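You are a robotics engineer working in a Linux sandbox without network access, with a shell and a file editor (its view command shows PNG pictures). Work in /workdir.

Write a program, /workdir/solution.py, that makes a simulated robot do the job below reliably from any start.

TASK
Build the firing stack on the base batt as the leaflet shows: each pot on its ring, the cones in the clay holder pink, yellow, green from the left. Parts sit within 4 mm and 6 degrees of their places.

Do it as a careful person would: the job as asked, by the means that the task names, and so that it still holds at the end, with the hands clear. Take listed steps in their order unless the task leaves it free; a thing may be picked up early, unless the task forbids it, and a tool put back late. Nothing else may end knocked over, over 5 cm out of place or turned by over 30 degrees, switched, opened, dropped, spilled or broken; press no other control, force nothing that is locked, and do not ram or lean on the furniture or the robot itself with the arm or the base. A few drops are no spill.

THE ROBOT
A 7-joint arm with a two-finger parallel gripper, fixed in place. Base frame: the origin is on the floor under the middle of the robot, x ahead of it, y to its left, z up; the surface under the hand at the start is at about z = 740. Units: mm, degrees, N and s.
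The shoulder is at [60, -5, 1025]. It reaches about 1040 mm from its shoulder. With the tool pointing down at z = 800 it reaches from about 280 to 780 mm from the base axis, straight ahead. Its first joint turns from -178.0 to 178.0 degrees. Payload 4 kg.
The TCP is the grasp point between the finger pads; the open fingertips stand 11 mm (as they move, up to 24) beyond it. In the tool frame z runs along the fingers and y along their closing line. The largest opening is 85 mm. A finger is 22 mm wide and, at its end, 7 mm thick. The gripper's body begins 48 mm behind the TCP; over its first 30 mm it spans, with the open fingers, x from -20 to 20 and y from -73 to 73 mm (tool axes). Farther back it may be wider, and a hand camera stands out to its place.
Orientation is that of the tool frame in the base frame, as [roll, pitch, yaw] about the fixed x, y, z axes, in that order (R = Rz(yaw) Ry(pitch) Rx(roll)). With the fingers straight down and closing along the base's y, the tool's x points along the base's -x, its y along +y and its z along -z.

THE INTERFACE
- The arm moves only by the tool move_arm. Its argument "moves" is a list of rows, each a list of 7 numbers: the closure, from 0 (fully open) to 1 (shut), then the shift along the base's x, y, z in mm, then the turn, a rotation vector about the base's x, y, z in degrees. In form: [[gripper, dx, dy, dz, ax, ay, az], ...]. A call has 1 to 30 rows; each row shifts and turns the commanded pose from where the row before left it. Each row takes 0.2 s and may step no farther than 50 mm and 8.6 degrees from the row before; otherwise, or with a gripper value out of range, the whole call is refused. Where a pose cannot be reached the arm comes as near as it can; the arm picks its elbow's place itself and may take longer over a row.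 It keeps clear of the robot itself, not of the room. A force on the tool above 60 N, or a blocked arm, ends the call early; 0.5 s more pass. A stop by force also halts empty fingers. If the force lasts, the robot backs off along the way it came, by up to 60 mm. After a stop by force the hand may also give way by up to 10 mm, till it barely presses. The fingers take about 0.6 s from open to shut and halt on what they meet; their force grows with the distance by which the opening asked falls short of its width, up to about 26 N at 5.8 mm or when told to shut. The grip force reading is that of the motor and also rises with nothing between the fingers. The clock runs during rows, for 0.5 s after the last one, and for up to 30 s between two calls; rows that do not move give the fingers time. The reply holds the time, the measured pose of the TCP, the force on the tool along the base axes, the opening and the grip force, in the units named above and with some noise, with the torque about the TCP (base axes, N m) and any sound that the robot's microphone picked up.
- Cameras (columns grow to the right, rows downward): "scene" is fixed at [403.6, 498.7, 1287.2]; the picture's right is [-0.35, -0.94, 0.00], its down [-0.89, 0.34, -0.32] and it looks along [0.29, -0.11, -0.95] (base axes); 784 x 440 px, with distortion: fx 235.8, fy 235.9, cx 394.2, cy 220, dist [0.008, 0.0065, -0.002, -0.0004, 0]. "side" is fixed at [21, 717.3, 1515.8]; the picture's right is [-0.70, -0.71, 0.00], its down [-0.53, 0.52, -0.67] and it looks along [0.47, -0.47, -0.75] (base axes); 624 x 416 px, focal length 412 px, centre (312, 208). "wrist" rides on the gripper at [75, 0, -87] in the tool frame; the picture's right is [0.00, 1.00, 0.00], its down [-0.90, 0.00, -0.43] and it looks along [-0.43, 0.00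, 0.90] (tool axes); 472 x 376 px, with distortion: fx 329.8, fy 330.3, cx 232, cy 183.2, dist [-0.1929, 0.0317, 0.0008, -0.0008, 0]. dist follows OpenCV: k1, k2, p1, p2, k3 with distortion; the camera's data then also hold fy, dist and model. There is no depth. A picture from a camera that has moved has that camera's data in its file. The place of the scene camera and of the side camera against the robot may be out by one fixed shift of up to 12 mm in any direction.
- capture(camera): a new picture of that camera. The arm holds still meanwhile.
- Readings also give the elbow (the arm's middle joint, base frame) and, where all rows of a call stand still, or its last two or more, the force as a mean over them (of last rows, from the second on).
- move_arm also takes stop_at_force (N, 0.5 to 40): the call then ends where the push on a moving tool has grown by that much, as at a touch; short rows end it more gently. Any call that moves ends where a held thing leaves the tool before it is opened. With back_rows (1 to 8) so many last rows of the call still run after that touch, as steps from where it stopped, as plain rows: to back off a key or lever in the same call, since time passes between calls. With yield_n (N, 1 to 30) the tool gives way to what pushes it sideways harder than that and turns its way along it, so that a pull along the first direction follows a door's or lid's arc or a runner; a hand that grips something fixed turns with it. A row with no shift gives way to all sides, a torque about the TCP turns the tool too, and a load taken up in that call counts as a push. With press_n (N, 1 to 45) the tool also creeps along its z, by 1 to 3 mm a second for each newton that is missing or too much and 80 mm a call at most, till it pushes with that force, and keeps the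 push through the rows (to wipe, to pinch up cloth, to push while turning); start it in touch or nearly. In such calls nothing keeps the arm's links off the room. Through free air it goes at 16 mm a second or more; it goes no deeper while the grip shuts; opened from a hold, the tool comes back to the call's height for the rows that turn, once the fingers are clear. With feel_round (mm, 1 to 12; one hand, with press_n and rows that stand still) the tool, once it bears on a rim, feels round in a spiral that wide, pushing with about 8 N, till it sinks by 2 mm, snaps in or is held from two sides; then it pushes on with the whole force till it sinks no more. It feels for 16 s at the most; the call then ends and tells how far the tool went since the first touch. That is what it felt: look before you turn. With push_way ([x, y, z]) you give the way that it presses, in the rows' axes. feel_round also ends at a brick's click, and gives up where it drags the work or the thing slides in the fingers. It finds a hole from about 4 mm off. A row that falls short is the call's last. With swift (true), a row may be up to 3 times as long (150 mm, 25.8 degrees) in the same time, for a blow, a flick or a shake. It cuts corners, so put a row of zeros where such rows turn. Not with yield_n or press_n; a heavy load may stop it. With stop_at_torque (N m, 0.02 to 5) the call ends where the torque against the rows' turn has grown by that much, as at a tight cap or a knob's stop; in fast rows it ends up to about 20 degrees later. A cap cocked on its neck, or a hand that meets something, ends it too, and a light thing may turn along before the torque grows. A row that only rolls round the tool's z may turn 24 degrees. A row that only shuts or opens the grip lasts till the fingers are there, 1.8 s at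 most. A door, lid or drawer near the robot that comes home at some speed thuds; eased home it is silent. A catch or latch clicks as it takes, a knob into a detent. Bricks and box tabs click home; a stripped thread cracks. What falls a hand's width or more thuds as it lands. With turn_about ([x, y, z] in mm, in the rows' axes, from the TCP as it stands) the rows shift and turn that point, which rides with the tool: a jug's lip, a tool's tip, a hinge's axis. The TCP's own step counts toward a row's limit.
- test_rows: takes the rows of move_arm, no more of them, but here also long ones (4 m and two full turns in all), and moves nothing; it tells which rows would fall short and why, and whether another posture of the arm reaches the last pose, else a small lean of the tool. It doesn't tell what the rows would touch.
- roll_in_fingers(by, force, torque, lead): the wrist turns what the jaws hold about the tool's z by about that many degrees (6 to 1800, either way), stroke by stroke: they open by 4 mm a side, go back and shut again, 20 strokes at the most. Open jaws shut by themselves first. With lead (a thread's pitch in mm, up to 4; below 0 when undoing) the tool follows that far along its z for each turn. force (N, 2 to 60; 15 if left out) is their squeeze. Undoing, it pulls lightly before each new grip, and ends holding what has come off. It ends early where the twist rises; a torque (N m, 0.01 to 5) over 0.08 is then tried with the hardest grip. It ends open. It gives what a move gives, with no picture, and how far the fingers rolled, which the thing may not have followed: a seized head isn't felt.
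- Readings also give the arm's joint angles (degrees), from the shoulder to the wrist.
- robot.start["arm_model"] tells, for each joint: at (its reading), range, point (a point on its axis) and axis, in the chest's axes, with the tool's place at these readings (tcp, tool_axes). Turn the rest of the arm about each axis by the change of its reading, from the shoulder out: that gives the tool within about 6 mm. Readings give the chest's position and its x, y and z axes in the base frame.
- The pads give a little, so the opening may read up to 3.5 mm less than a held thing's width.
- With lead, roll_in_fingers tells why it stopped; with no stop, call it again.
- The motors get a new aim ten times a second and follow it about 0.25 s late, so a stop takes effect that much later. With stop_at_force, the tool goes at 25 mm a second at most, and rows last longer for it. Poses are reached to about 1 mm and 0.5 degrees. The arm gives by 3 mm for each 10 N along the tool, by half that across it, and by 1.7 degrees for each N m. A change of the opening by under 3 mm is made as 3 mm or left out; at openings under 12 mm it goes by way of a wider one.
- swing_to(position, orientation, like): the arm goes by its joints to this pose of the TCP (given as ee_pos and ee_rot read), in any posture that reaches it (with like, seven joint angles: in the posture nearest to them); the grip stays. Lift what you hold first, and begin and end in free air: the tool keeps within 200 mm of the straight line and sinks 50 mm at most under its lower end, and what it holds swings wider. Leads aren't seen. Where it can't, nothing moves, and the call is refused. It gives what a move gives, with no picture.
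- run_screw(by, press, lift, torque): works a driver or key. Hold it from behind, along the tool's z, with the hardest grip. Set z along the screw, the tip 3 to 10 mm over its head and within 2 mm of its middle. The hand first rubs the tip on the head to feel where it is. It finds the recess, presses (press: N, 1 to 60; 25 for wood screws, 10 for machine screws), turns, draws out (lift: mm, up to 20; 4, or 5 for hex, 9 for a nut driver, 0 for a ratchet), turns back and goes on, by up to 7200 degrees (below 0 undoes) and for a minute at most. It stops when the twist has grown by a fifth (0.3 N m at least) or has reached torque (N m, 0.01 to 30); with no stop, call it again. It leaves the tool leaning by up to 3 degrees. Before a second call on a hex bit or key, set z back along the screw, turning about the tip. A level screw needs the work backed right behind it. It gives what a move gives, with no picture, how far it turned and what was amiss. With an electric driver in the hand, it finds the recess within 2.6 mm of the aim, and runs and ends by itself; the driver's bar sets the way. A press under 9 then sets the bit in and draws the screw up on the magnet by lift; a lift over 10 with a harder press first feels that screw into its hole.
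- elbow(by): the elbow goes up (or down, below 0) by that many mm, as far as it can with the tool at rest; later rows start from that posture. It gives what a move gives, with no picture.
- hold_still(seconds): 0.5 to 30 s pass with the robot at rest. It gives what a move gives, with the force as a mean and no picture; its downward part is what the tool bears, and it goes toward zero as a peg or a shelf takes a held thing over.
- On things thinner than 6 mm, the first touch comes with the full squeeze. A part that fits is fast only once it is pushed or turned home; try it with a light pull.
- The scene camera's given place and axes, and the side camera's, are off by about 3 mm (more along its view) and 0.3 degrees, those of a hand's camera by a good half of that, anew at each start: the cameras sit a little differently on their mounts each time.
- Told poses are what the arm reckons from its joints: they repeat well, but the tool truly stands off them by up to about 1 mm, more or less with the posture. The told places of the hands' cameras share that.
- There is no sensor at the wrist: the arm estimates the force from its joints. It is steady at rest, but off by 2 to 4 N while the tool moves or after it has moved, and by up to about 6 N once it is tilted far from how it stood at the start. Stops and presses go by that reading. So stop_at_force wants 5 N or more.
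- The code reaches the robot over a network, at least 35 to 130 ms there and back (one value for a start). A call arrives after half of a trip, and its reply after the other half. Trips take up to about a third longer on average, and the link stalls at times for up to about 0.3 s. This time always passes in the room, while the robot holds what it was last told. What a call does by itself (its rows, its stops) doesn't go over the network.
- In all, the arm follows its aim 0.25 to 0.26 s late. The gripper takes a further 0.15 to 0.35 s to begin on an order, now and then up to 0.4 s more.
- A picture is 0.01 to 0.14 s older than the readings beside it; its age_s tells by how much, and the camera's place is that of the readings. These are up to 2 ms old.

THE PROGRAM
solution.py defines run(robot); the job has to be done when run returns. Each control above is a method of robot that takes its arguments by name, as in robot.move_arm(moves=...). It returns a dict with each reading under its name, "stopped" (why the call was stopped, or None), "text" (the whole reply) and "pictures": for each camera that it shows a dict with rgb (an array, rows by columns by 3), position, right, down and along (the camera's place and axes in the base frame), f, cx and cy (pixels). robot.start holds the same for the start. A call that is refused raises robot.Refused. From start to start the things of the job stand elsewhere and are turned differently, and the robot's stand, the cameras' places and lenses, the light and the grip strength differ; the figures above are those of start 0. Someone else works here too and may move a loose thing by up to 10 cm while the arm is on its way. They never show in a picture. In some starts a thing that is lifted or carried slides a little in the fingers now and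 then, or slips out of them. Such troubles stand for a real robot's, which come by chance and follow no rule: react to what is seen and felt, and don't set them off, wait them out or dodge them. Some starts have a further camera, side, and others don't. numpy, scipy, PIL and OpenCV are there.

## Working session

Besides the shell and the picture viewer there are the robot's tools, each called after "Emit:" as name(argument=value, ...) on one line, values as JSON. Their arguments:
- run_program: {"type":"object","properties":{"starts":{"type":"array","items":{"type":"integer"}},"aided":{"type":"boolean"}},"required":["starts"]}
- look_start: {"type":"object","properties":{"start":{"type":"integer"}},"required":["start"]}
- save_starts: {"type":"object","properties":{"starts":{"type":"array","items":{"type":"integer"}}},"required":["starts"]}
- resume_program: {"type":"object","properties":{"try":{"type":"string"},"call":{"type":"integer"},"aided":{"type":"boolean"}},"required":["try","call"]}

Start 0 reads:
t: 0.0
ee_pos: [443.0, -134.6, 1078.1]
ee_rot: [180.0, 0.1, -179.9]
ft_force: [0.0, 0.0, 0.0]
torque: [0.0, 0.0, 0.0]
width: 85.1
gripper_force: 0.0
joint angles: [2.3, 13.5, 28.5, 86.4, -6.4, 81.7, -153.5]
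elbow: [161.1, -2.1, 1433.0]
chest position: [-0.0, -0.0, 1024.6]
chest axes: [[1.0, 0.0, 0.0], [0.0, 1.0, 0.0], [0.0, 0.0, 1.0]]
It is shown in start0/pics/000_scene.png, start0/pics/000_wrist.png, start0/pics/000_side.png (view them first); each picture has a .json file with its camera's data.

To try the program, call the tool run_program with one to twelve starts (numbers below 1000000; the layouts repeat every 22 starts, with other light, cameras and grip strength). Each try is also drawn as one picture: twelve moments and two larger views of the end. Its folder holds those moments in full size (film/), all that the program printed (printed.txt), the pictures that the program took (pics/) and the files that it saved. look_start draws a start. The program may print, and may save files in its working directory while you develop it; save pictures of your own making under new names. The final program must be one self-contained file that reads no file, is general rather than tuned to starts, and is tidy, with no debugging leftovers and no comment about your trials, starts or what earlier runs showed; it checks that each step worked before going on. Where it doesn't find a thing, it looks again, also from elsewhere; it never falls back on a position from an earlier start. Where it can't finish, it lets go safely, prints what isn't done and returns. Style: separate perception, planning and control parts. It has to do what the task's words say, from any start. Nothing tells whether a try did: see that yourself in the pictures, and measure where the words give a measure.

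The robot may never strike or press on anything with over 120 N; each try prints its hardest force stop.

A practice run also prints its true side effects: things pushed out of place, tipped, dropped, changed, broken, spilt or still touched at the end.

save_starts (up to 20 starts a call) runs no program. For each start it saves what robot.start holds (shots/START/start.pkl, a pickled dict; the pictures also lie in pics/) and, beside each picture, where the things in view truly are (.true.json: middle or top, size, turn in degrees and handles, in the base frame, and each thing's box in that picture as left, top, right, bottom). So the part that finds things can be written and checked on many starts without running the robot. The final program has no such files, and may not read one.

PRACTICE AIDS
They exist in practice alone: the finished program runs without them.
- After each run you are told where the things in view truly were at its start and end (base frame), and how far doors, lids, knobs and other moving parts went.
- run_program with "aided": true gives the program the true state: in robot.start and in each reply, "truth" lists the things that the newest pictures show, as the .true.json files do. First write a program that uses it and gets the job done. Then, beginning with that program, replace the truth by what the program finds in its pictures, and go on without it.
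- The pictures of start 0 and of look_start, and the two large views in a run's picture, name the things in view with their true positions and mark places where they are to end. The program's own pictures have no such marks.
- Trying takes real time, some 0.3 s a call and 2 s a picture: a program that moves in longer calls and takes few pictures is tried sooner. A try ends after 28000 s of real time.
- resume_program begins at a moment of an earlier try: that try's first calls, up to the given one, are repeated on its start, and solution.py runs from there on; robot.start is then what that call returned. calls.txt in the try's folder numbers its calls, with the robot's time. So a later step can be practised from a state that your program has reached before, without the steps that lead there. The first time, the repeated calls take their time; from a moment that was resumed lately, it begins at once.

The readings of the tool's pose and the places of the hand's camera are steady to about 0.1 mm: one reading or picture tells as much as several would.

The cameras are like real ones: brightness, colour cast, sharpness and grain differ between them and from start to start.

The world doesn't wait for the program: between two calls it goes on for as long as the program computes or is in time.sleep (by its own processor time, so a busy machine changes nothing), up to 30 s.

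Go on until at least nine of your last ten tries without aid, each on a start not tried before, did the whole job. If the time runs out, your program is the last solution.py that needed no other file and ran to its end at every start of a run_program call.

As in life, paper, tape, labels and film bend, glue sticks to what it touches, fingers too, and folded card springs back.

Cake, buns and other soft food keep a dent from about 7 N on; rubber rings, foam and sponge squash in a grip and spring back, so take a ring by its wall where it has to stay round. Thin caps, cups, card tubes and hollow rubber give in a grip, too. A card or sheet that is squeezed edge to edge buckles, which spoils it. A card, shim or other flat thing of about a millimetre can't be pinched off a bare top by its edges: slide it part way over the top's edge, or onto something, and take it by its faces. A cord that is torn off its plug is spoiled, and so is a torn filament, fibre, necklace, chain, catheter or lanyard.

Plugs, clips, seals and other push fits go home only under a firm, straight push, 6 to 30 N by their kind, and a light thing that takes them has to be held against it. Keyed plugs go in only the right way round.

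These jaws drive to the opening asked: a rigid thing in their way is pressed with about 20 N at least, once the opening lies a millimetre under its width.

```bash
cd /workdir; ls -laR . | head -50; cat start0/pics/*.json; nproc; free -g
```

```text
.:
total 16
drwxr-xr-x  4 agent agent 4096 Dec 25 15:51 .
drwxr-xr-x 22 root  root  4096 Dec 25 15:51 ..
drwxr-xr-x  2 agent agent 4096 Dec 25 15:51 pics
drwxr-xr-x  3 agent agent 4096 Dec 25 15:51 start0

./pics:
total 8
drwxr-xr-x 2 agent agent 4096 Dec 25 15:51 .
drwxr-xr-x 4 agent agent 4096 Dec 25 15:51 ..

./start0:
total 12
drwxr-xr-x 3 agent agent 4096 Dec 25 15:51 .
drwxr-xr-x 4 agent agent 4096 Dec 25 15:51 ..
drwxr-xr-x 2 agent agent 4096 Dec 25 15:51 pics

./start0/pics:
total 1128
drwxr-xr-x 2 agent agent   4096 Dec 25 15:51 .
drwxr-xr-x 3 agent agent   4096 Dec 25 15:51 ..
-rw-r--r-- 1 agent agent    273 Jan  1  1970 000_scene.json
-rw-r--r-- 1 agent agent 444406 Jan  1  1970 000_scene.png
-rw-r--r-- 1 agent agent    196 Jan  1  1970 000_side.json
-rw-r--r-- 1 agent agent 418184 Jan  1  1970 000_side.png
-rw-r--r-- 1 agent agent    273 Jan  1  1970 000_wrist.json
-rw-r--r-- 1 agent agent 262569 Jan  1  1970 000_wrist.png
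{"position": [403.6, 498.7, 1287.2], "right": [-0.3544, -0.9351, 0.0], "down": [-0.8874, 0.3363, -0.3152], "along": [0.2947, -0.1117, -0.949], "f": 235.8, "cx": 394.2, "cy": 220.0, "fy": 235.9, "dist": [0.008, 0.0065, -0.002, -0.0004, 0], "model": "radial", "age_s": 0.068}{"position": [21.0, 717.3, 1515.8], "right": [-0.7019, -0.7123, 0.0], "down": [-0.5314, 0.5237, -0.6658], "along": [0.4742, -0.4673, -0.7461], "f": 411.6, "cx": 312.0, "cy": 208.0, "age_s": 0.052}{"position": [368.5, -135.0, 1164.8], "right": [-0.0025, 1.0, 0.0004], "down": [0.9019, 0.0021, 0.4319], "along": [0.4319, 0.0014, -0.9019], "f": 329.8, "cx": 232.0, "cy": 183.2, "fy": 330.3, "dist": [-0.1929, 0.0317, 0.0008, -0.0008, 0], "model": "radial", "age_s": 0.052}2
               total        used        free      shared  buff/cache   available
Mem:               3           0           3           0           0           3
Swap:              0           0           0
```

View /workdir/start0/pics/000_scene.png

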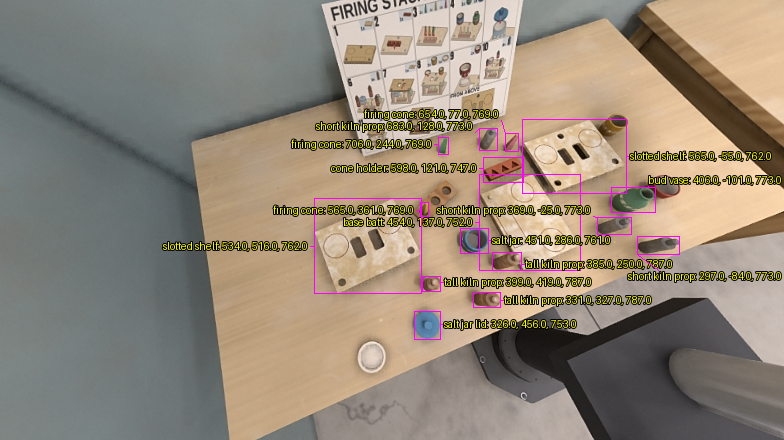

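View /workdir/start0/pics/000_wrist.png

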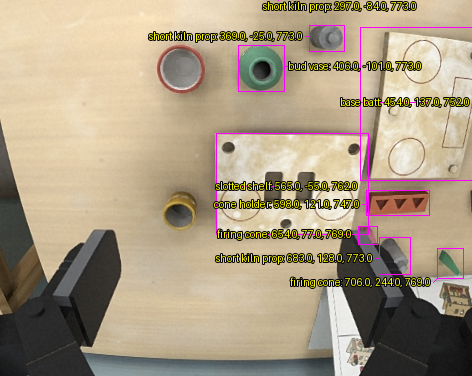

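View /workdir/start0/pics/000_side.png

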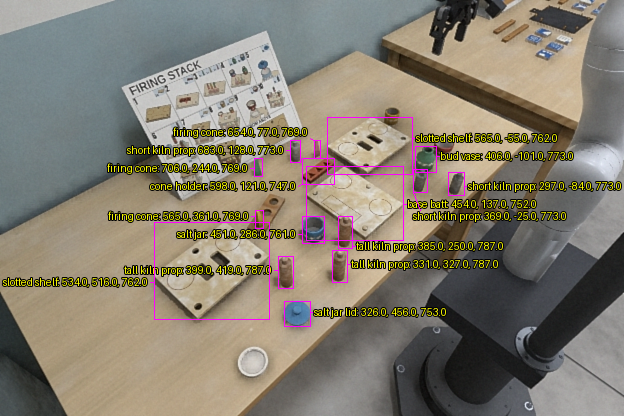

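Emit:
save_starts(starts=[0,1,2,3,4,5,6,7,8,9,10,11,12,13,14,15,16,17,18,19])

```text
shots/0: start.pkl, pics/000_scene.true.json, pics/000_wrist.true.json, pics/000_side.true.json
shots/1: start.pkl, pics/000_scene.true.json, pics/000_wrist.true.json, pics/000_side.true.json
shots/2: start.pkl, pics/000_scene.true.json, pics/000_wrist.true.json, pics/000_side.true.json
shots/3: start.pkl, pics/000_scene.true.json, pics/000_wrist.true.json, pics/000_side.true.json
shots/4: start.pkl, pics/000_scene.true.json, pics/000_wrist.true.json, pics/000_side.true.json
shots/5: start.pkl, pics/000_scene.true.json, pics/000_wrist.true.json, pics/000_side.true.json
shots/6: start.pkl, pics/000_scene.true.json, pics/000_wrist.true.json, pics/000_side.true.json
shots/7: start.pkl, pics/000_scene.true.json, pics/000_wrist.true.json, pics/000_side.true.json
shots/8: start.pkl, pics/000_scene.true.json, pics/000_wrist.true.json, pics/000_side.true.json
shots/9: start.pkl, pics/000_scene.true.json, pics/000_wrist.true.json, pics/000_side.true.json
shots/10: start.pkl, pics/000_scene.true.json, pics/000_wrist.true.json, pics/000_side.true.json
shots/11: start.pkl, pics/000_scene.true.json, pics/000_wrist.true.json, pics/000_side.true.json
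shots/12: start.pkl, pics/000_scene.true.json, pics/000_wrist.true.json, pics/000_side.true.json
shots/13: start.pkl, pics/000_scene.true.json, pics/000_wrist.true.json, pics/000_side.true.json
shots/14: start.pkl, pics/000_scene.true.json, pics/000_wrist.true.json, pics/000_side.true.json
shots/15: start.pkl, pics/000_scene.true.json, pics/000_wrist.true.json, pics/000_side.true.json
shots/16: start.pkl, pics/000_scene.true.json, pics/000_wrist.true.json, pics/000_side.true.json
shots/17: start.pkl, pics/000_scene.true.json, pics/000_wrist.true.json, pics/000_side.true.json
shots/18: start.pkl, pics/000_scene.true.json, pics/000_wrist.true.json, pics/000_side.true.json
shots/19: start.pkl, pics/000_scene.true.json, pics/000_wrist.true.json, pics/000_side.true.json
```

Emit:
look_start(start=1)

```text
t: 0.0
ee_pos: [197.0, -415.4, 997.1]
ee_rot: [180.0, 0.0, 180.0]
ft_force: [0.0, 0.0, 0.0]
torque: [0.0, 0.0, 0.0]
width: 85.1
gripper_force: 0.1
joint angles: [-71.1, 20.0, 1.2, 91.1, -0.5, 68.9, -107.6]
elbow: [102.0, -138.1, 1419.9]
chest position: [-0.1, 0.1, 1024.7]
chest axes: [[1.0, -0.0002, 0.0], [0.0002, 1.0, 0.0], [0.0, 0.0, 1.0]]
pictures: runs/002_start1/pics/000_scene.png, runs/002_start1/pics/000_wrist.png, runs/002_start1/pics/000_side.png
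```

```bash
cd /workdir; ls -R shots/0 runs; cat shots/0/pics/000_scene.true.json; echo; python3 -c "
import pickle
d=pickle.load(open('shots/0/start.pkl','rb'))
for k,v in d.items():
    if k=='pictures':
        for c,p in v.items(): print(c,{a:(b.shape if hasattr(b,'shape') and b.size>10 else b) for a,b in p.items()})
    else: print(k,v)
"; python3 -c "import cv2,numpy,scipy,sys; print(cv2.__version__,numpy.__version__,scipy.__version__,sys.version)"; pip list 2>/dev/null; which gcc g++ cc
```

```text
runs:
002_start1

runs/002_start1:
pics

runs/002_start1/pics:
000_scene.json
000_scene.png
000_side.json
000_side.png
000_wrist.json
000_wrist.png

shots/0:
pics
start.pkl

shots/0/pics:
000_scene.json
000_scene.png
000_scene.true.json
000_side.json
000_side.png
000_side.true.json
000_wrist.json
000_wrist.png
000_wrist.true.json
{"time_s": 0.0, "things": [{"name": "base batt", "centre": [454.0, 137.0, 752.0], "size": [200.0, 150.0, 24.0], "yaw": -179.0, "tilt": 0, "foot_top_z": [740.0, 764.0], "box": [479, 174, 580, 270]}, {"name": "tall kiln prop", "centre": [385.0, 250.0, 787.0], "size": [27.0, 27.0, 94.0], "yaw": 96.0, "tilt": 0, "foot_top_z": [740.0, 834.0], "box": [492, 252, 521, 270]}, {"name": "tall kiln prop", "centre": [399.0, 419.0, 787.0], "size": [27.0, 27.0, 94.0], "yaw": 133.0, "tilt": 0, "foot_top_z": [740.0, 834.0], "box": [422, 276, 440, 291]}, {"name": "tall kiln prop", "centre": [331.0, 327.0, 787.0], "size": [27.0, 27.0, 94.0], "yaw": 175.0, "tilt": 0, "foot_top_z": [740.0, 834.0], "box": [473, 292, 500, 307]}, {"name": "short kiln prop", "centre": [683.0, 128.0, 773.0], "size": [27.0, 27.0, 66.0], "yaw": -43.0, "tilt": 0, "foot_top_z": [740.0, 806.0], "box": [479, 128, 497, 150]}, {"name": "short kiln prop", "centre": [369.0, -25.0, 773.0], "size":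 [27.0, 27.0, 66.0], "yaw": -177.0, "tilt": 0, "foot_top_z": [740.0, 806.0], "box": [597, 217, 631, 234]}, {"name": "short kiln prop", "centre": [297.0, -84.0, 773.0], "size": [27.0, 27.0, 66.0], "yaw": -41.0, "tilt": 0, "foot_top_z": [740.0, 806.0], "box": [637, 236, 679, 254]}, {"name": "slotted shelf", "centre": [534.0, 516.0, 762.0], "size": [200.0, 150.0, 8.0], "yaw": -86.0, "tilt": 0, "foot_top_z": [758.0, 766.0], "box": [314, 198, 421, 293]}, {"name": "slotted shelf", "centre": [565.0, -55.0, 762.0], "size": [200.0, 150.0, 8.0], "yaw": -90.0, "tilt": 0, "foot_top_z": [758.0, 766.0], "box": [522, 119, 626, 193]}, {"name": "cone holder", "centre": [598.0, 121.0, 747.0], "size": [96.0, 32.0, 14.0], "yaw": -87.0, "tilt": 0, "foot_top_z": [740.0, 754.0], "box": [483, 157, 523, 182]}, {"name": "firing cone", "centre": [654.0, 77.0, 769.0], "size": [19.0, 16.0, 58.0], "yaw": -97.0, "tilt": 0, "foot_top_z": [740.0, 798.0], "box": [505, 133, 518, 151]}, {"name": "firing cone", "centre": [565.0, 361.0, 769.0], "size": [19.0, 16.0, 58.0], "yaw": -67.0, "tilt": 0, "foot_top_z": [740.0, 798.0], "box": [420, 202, 428, 216]}, {"name": "firing cone", "centre": [706.0, 244.0, 769.0], "size": [19.0, 16.0, 58.0], "yaw": 117.0, "tilt": 0, "foot_top_z": [740.0, 798.0], "box": [438, 137, 448, 154]}, {"name": "salt jar", "centre": [451.0, 286.0, 761.0], "size": [52.0, 52.0, 42.0], "yaw": -160.0, "tilt": 0, "foot_top_z": [740.0, 782.0], "box": [460, 228, 488, 253]}, {"name": "salt jar lid", "centre": [326.0, 456.0, 753.0], "size": [54.0, 54.0, 27.0], "yaw": -148.0, "tilt": 0, "foot_top_z": [740.0, 767.0], "box": [414, 311, 440, 339]}, {"name": "bud vase", "centre": [406.0, -101.0, 773.0], "size": [50.0, 50.0, 66.0], "yaw": 12.0, "tilt": 0, "foot_top_z": [740.0, 806.0], "box": [611, 187,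 655, 212]}]}
stopped None
text t: 0.0
ee_pos: [443.0, -134.6, 1078.1]
ee_rot: [180.0, 0.1, -179.9]
ft_force: [0.0, 0.0, 0.0]
torque: [0.0, 0.0, 0.0]
width: 85.1
gripper_force: 0.0
joint angles: [2.3, 13.5, 28.5, 86.4, -6.4, 81.7, -153.5]
elbow: [161.1, -2.1, 1433.0]
chest position: [-0.0, -0.0, 1024.6]
chest axes: [[1.0, 0.0, 0.0], [0.0, 1.0, 0.0], [0.0, 0.0, 1.0]]
t 0.0
ee_pos [443.0, -134.6, 1078.1]
ee_rot [180.0, 0.1, -179.9]
ft_force [0.0, 0.0, 0.0]
torque [0.0, 0.0, 0.0]
width 85.1
gripper_force 0.0
joint angles [2.3, 13.5, 28.5, 86.4, -6.4, 81.7, -153.5]
elbow [161.1, -2.1, 1433.0]
chest position [-0.0, -0.0, 1024.6]
chest axes [[1.0, 0.0, 0.0], [0.0, 1.0, 0.0], [0.0, 0.0, 1.0]]
scene {'position': array([ 403.6,  498.7, 1287.2]), 'right': array([-0.3544, -0.9351,  0.    ]), 'down': array([-0.8874,  0.3363, -0.3152]), 'along': array([ 0.2947, -0.1117, -0.949 ]), 'f': 235.8, 'cx': 394.2, 'cy': 220.0, 'fy': 235.9, 'dist': array([ 0.008 ,  0.0065, -0.002 , -0.0004,  0.    ]), 'model': 'radial', 'age_s': 0.068, 'rgb': (440, 784, 3)}
wrist {'position': array([ 368.5, -135. , 1164.8]), 'right': array([-2.5e-03,  1.0e+00,  4.0e-04]), 'down': array([0.9019, 0.0021, 0.4319]), 'along': array([ 0.4319,  0.0014, -0.9019]), 'f': 329.8, 'cx': 232.0, 'cy': 183.2, 'fy': 330.3, 'dist': array([-0.1929,  0.0317,  0.0008, -0.0008,  0.    ]), 'model': 'radial', 'age_s': 0.052, 'rgb': (376, 472, 3)}
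side {'position': array([  21. ,  717.3, 1515.8]), 'right': array([-0.7019, -0.7123,  0.    ]), 'down': array([-0.5314,  0.5237, -0.6658]), 'along': array([ 0.4742, -0.4673, -0.7461]), 'f': 411.6, 'cx': 312.0, 'cy': 208.0, 'age_s': 0.052, 'rgb': (416, 624, 3)}
arm_model {'at': [2.32, 13.47, 28.46, 86.4, -6.44, 81.68, -153.51], 'range': [[-175.0, 175.0], [-126.0, 126.0], [-175.0, 175.0], [2.0, 145.0], [-175.0, 175.0], [-117.0, 117.0], [-175.0, 175.0]], 'point': [[60.0, 0.0, -128.4], [60.2, -5.4, 0.0], [109.4, -9.8, 204.6], [161.1, -2.0, 408.5], [348.6, -88.0, 377.9], [442.6, -134.5, 362.7], [442.9, -134.5, 195.3]], 'axis': [[0.0, 0.0, 1.0], [-0.0406, 0.9992, 0.0], [-0.2328, -0.0095, -0.9725], [0.4274, 0.8972, -0.111], [-0.8865, 0.4401, 0.1433], [0.4447, 0.8957, 0.0], [-0.0012, 0.0006, 1.0]], 'slides': [False, False, False, False, False, False, False], 'tcp': [443.1, -134.5, 53.2], 'tool_axes': [[-1.0, -0.0016, -0.0012], [-0.0016, 1.0, -0.0006], [0.0012, -0.0006, -1.0]]}
4.12.0 2.3.5 1.16.1 3.13.15 (main, Aug  5 2026, 12:25:43) [GCC 15.3.0]which: no gcc in (/usr/local/sbin:/usr/local/bin:/usr/sbin:/usr/bin:/sbin:/bin)
which: no g++ in (/usr/local/sbin:/usr/local/bin:/usr/sbin:/usr/bin:/sbin:/bin)
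which: no cc in (/usr/local/sbin:/usr/local/bin:/usr/sbin:/usr/bin:/sbin:/bin)
```

View /workdir/runs/002_start1/pics/000_scene.png

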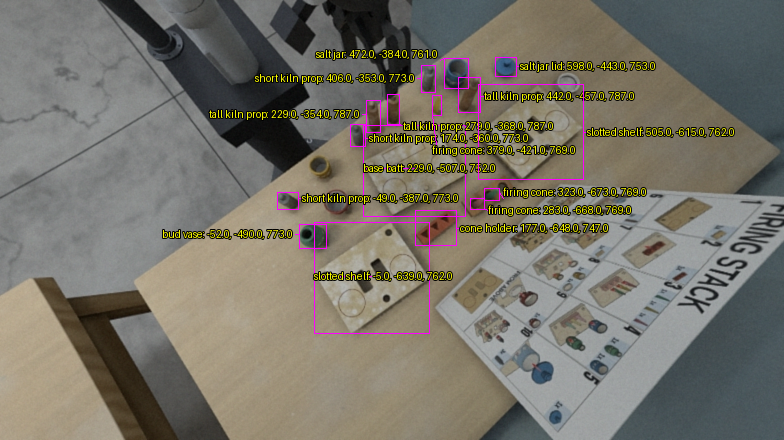

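View /workdir/runs/002_start1/pics/000_side.png

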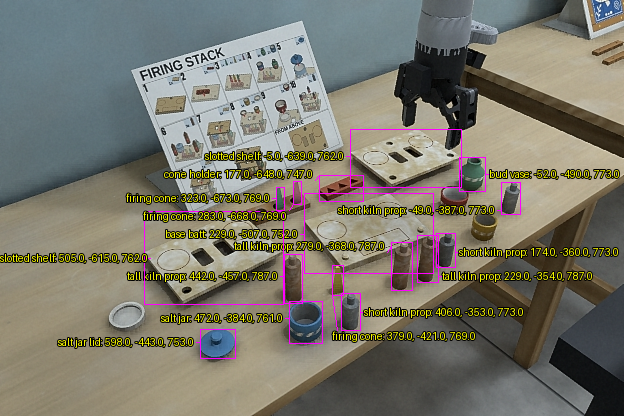

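```bash
cd /workdir; python3 -c "
import json,glob,collections,pickle
for s in range(20):
    d=pickle.load(open(f'shots/{s}/start.pkl','rb'))
    print(s,d['ee_pos'],d['ee_rot'],[ (k,d[k]['rgb'].shape,d[k]['f'],list(d[k]['position'])) for k in ('scene','wrist','side') if k in d])
    names=collections.Counter()
    allt={}
    for f in glob.glob(f'shots/{s}/pics/*.true.json'):
        for t in json.load(open(f))['things']:
            allt[(t['name'],tuple(t['centre']))]=t
    print('   ',dict(collections.Counter(k[0] for k in allt)))
" | sed 's/np.float64//g'; cat shots/0/pics/000_wrist.true.json
```

```text
0 [443.0, -134.6, 1078.1] [180.0, 0.1, -179.9] []
    {'base batt': 1, 'tall kiln prop': 3, 'short kiln prop': 3, 'slotted shelf': 2, 'cone holder': 1, 'firing cone': 3, 'salt jar': 1, 'salt jar lid': 1, 'bud vase': 1}
1 [197.0, -415.4, 997.1] [180.0, 0.0, 180.0] []
    {'base batt': 1, 'tall kiln prop': 3, 'short kiln prop': 3, 'slotted shelf': 2, 'cone holder': 1, 'firing cone': 3, 'salt jar': 1, 'salt jar lid': 1, 'bud vase': 1}
2 [124.9, -442.7, 982.7] [-180.0, 0.0, -179.9] []
    {'base batt': 1, 'tall kiln prop': 3, 'short kiln prop': 3, 'slotted shelf': 2, 'cone holder': 1, 'firing cone': 3, 'salt jar': 1, 'salt jar lid': 1, 'bud vase': 1}
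3 [517.8, 165.3, 1001.4] [180.0, 0.0, -180.0] []
    {'base batt': 1, 'tall kiln prop': 3, 'short kiln prop': 3, 'slotted shelf': 2, 'cone holder': 1, 'firing cone': 3, 'salt jar': 1, 'salt jar lid': 1, 'bud vase': 1}
4 [339.5, 299.2, 1018.5] [180.0, 0.0, 180.0] []
    {'base batt': 1, 'tall kiln prop': 3, 'short kiln prop': 3, 'slotted shelf': 2, 'cone holder': 1, 'firing cone': 3, 'salt jar': 1, 'salt jar lid': 1, 'bud vase': 1}
5 [-72.1, -369.5, 1066.9] [180.0, 0.0, 180.0] []
    {'base batt': 1, 'tall kiln prop': 3, 'short kiln prop': 3, 'slotted shelf': 2, 'cone holder': 1, 'firing cone': 3, 'salt jar': 1, 'salt jar lid': 1, 'bud vase': 1}
6 [435.5, -219.6, 1067.0] [180.0, 0.0, -179.9] []
    {'base batt': 1, 'tall kiln prop': 3, 'short kiln prop': 3, 'slotted shelf': 2, 'cone holder': 1, 'firing cone': 3, 'salt jar': 1, 'salt jar lid': 1, 'bud vase': 1}
7 [419.1, -189.6, 1084.1] [180.0, 0.0, -179.9] []
    {'base batt': 1, 'tall kiln prop': 3, 'short kiln prop': 3, 'slotted shelf': 2, 'cone holder': 1, 'firing cone': 3, 'salt jar': 1, 'salt jar lid': 1, 'bud vase': 1}
8 [241.1, -416.8, 1005.2] [-180.0, 0.0, -179.9] []
    {'base batt': 1, 'tall kiln prop': 3, 'short kiln prop': 3, 'slotted shelf': 2, 'cone holder': 1, 'firing cone': 3, 'salt jar': 1, 'salt jar lid': 1, 'bud vase': 1}
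9 [395.1, -295.2, 978.8] [180.0, -0.1, -180.0] []
    {'base batt': 1, 'tall kiln prop': 3, 'short kiln prop': 3, 'slotted shelf': 2, 'cone holder': 1, 'firing cone': 3, 'salt jar': 1, 'salt jar lid': 1, 'bud vase': 1}
10 [37.4, -458.1, 1051.6] [180.0, 0.0, -180.0] []
    {'base batt': 1, 'tall kiln prop': 3, 'short kiln prop': 3, 'slotted shelf': 2, 'cone holder': 1, 'firing cone': 3, 'salt jar': 1, 'salt jar lid': 1, 'bud vase': 1}
11 [381.8, -248.0, 1063.0] [180.0, 0.0, 180.0] []
    {'base batt': 1, 'tall kiln prop': 3, 'short kiln prop': 3, 'slotted shelf': 2, 'cone holder': 1, 'firing cone': 3, 'salt jar': 1, 'salt jar lid': 1, 'bud vase': 1}
12 [537.6, -79.9, 980.1] [-179.9, 0.0, 179.9] []
    {'base batt': 1, 'tall kiln prop': 3, 'short kiln prop': 3, 'slotted shelf': 2, 'cone holder': 1, 'firing cone': 3, 'salt jar': 1, 'salt jar lid': 1, 'bud vase': 1}
13 [432.2, -156.5, 1066.7] [-180.0, 0.0, -179.9] []
    {'base batt': 1, 'tall kiln prop': 3, 'short kiln prop': 3, 'slotted shelf': 2, 'cone holder': 1, 'firing cone': 3, 'salt jar': 1, 'salt jar lid': 1, 'bud vase': 1}
14 [-26.2, -375.1, 1060.0] [-179.9, 0.1, 179.8] []
    {'base batt': 1, 'tall kiln prop': 3, 'short kiln prop': 3, 'slotted shelf': 2, 'cone holder': 1, 'firing cone': 3, 'salt jar': 1, 'salt jar lid': 1, 'bud vase': 1}
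15 [434.6, -325.8, 996.8] [-179.9, 0.0, -180.0] []
    {'base batt': 1, 'tall kiln prop': 3, 'short kiln prop': 3, 'slotted shelf': 2, 'cone holder': 1, 'firing cone': 3, 'salt jar': 1, 'salt jar lid': 1, 'bud vase': 1}
16 [180.7, -423.3, 994.2] [-180.0, 0.0, -179.9] []
    {'base batt': 1, 'tall kiln prop': 3, 'short kiln prop': 3, 'slotted shelf': 2, 'cone holder': 1, 'firing cone': 3, 'salt jar': 1, 'salt jar lid': 1, 'bud vase': 1}
17 [338.9, 310.8, 1055.4] [179.9, 0.0, 180.0] []
    {'base batt': 1, 'tall kiln prop': 3, 'short kiln prop': 3, 'slotted shelf': 2, 'cone holder': 1, 'firing cone': 3, 'salt jar': 1, 'salt jar lid': 1, 'bud vase': 1}
18 [410.5, -356.0, 984.5] [180.0, 0.0, -180.0] []
    {'base batt': 1, 'tall kiln prop': 3, 'short kiln prop': 3, 'slotted shelf': 2, 'cone holder': 1, 'firing cone': 3, 'salt jar': 1, 'salt jar lid': 1, 'bud vase': 1}
19 [45.0, 373.9, 1067.7] [179.9, -0.1, 180.0] []
    {'base batt': 1, 'tall kiln prop': 3, 'short kiln prop': 3, 'slotted shelf': 2, 'cone holder': 1, 'firing cone': 3, 'salt jar': 1, 'salt jar lid': 1, 'bud vase': 1}
{"time_s": 0.0, "things": [{"name": "base batt", "centre": [454.0, 137.0, 752.0], "size": [200.0, 150.0, 24.0], "yaw": -179.0, "tilt": 0, "foot_top_z": [740.0, 764.0], "box": [360, 27, 494, 180]}, {"name": "tall kiln prop", "centre": [385.0, 250.0, 787.0], "size": [27.0, 27.0, 94.0], "yaw": 96.0, "tilt": 0, "foot_top_z": [740.0, 834.0]}, {"name": "tall kiln prop", "centre": [399.0, 419.0, 787.0], "size": [27.0, 27.0, 94.0], "yaw": 133.0, "tilt": 0, "foot_top_z": [740.0, 834.0]}, {"name": "tall kiln prop", "centre": [331.0, 327.0, 787.0], "size": [27.0, 27.0, 94.0], "yaw": 175.0, "tilt": 0, "foot_top_z": [740.0, 834.0]}, {"name": "short kiln prop", "centre": [683.0, 128.0, 773.0], "size": [27.0, 27.0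, 66.0], "yaw": -43.0, "tilt": 0, "foot_top_z": [740.0, 806.0], "box": [379, 237, 410, 274]}, {"name": "short kiln prop", "centre": [369.0, -25.0, 773.0], "size": [27.0, 27.0, 66.0], "yaw": -177.0, "tilt": 0, "foot_top_z": [740.0, 806.0], "box": [309, 25, 344, 51]}, {"name": "short kiln prop", "centre": [297.0, -84.0, 773.0], "size": [27.0, 27.0, 66.0], "yaw": -41.0, "tilt": 0, "foot_top_z": [740.0, 806.0], "box": [263, -37, 293, -13]}, {"name": "slotted shelf", "centre": [534.0, 516.0, 762.0], "size": [200.0, 150.0, 8.0], "yaw": -86.0, "tilt": 0, "foot_top_z": [758.0, 766.0]}, {"name": "slotted shelf", "centre": [565.0, -55.0, 762.0], "size": [200.0, 150.0, 8.0], "yaw": -90.0, "tilt": 0, "foot_top_z": [758.0, 766.0], "box": [216, 133, 368, 234]}, {"name": "cone holder", "centre": [598.0, 121.0, 747.0], "size": [96.0, 32.0, 14.0], "yaw": -87.0, "tilt": 0, "foot_top_z": [740.0, 754.0], "box": [366, 190, 429, 215]}, {"name": "firing cone", "centre": [654.0, 77.0, 769.0], "size": [19.0, 16.0, 58.0], "yaw": -97.0, "tilt": 0, "foot_top_z": [740.0, 798.0], "box": [358, 226, 377, 244]}, {"name": "firing cone", "centre": [565.0, 361.0, 769.0], "size": [19.0, 16.0, 58.0], "yaw": -67.0, "tilt": 0, "foot_top_z": [740.0, 798.0]}, {"name": "firing cone", "centre": [706.0, 244.0, 769.0], "size": [19.0, 16.0, 58.0], "yaw": 117.0, "tilt": 0, "foot_top_z": [740.0, 798.0], "box": [437, 248, 463, 278]}, {"name": "salt jar", "centre": [451.0, 286.0, 761.0], "size": [52.0, 52.0, 42.0], "yaw": -160.0, "tilt": 0, "foot_top_z": [740.0, 782.0]}, {"name": "salt jar lid", "centre": [326.0, 456.0, 753.0], "size": [54.0, 54.0, 27.0], "yaw": -148.0, "tilt": 0, "foot_top_z": [740.0, 767.0]}, {"name": "bud vase", "centre": [406.0, -101.0, 773.0], "size": [50.0, 50.0, 66.0], "yaw": 12.0, "tilt": 0, "foot_top_z":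 [740.0, 806.0], "box": [238, 45, 284, 91]}]}
```

```bash
cd /workdir; mkdir -p v; python3 -c "
import cv2,numpy as np
for k in range(2):
    ims=[cv2.resize(cv2.imread(f'shots/{s}/pics/000_scene.png'),(784,440)) for s in range(k*10,k*10+10)]
    cv2.imwrite(f'v/scenes{k}.png',np.vstack([np.hstack(ims[i:i+2]) for i in range(0,10,2)]))
"
```

```text
(no output)
```

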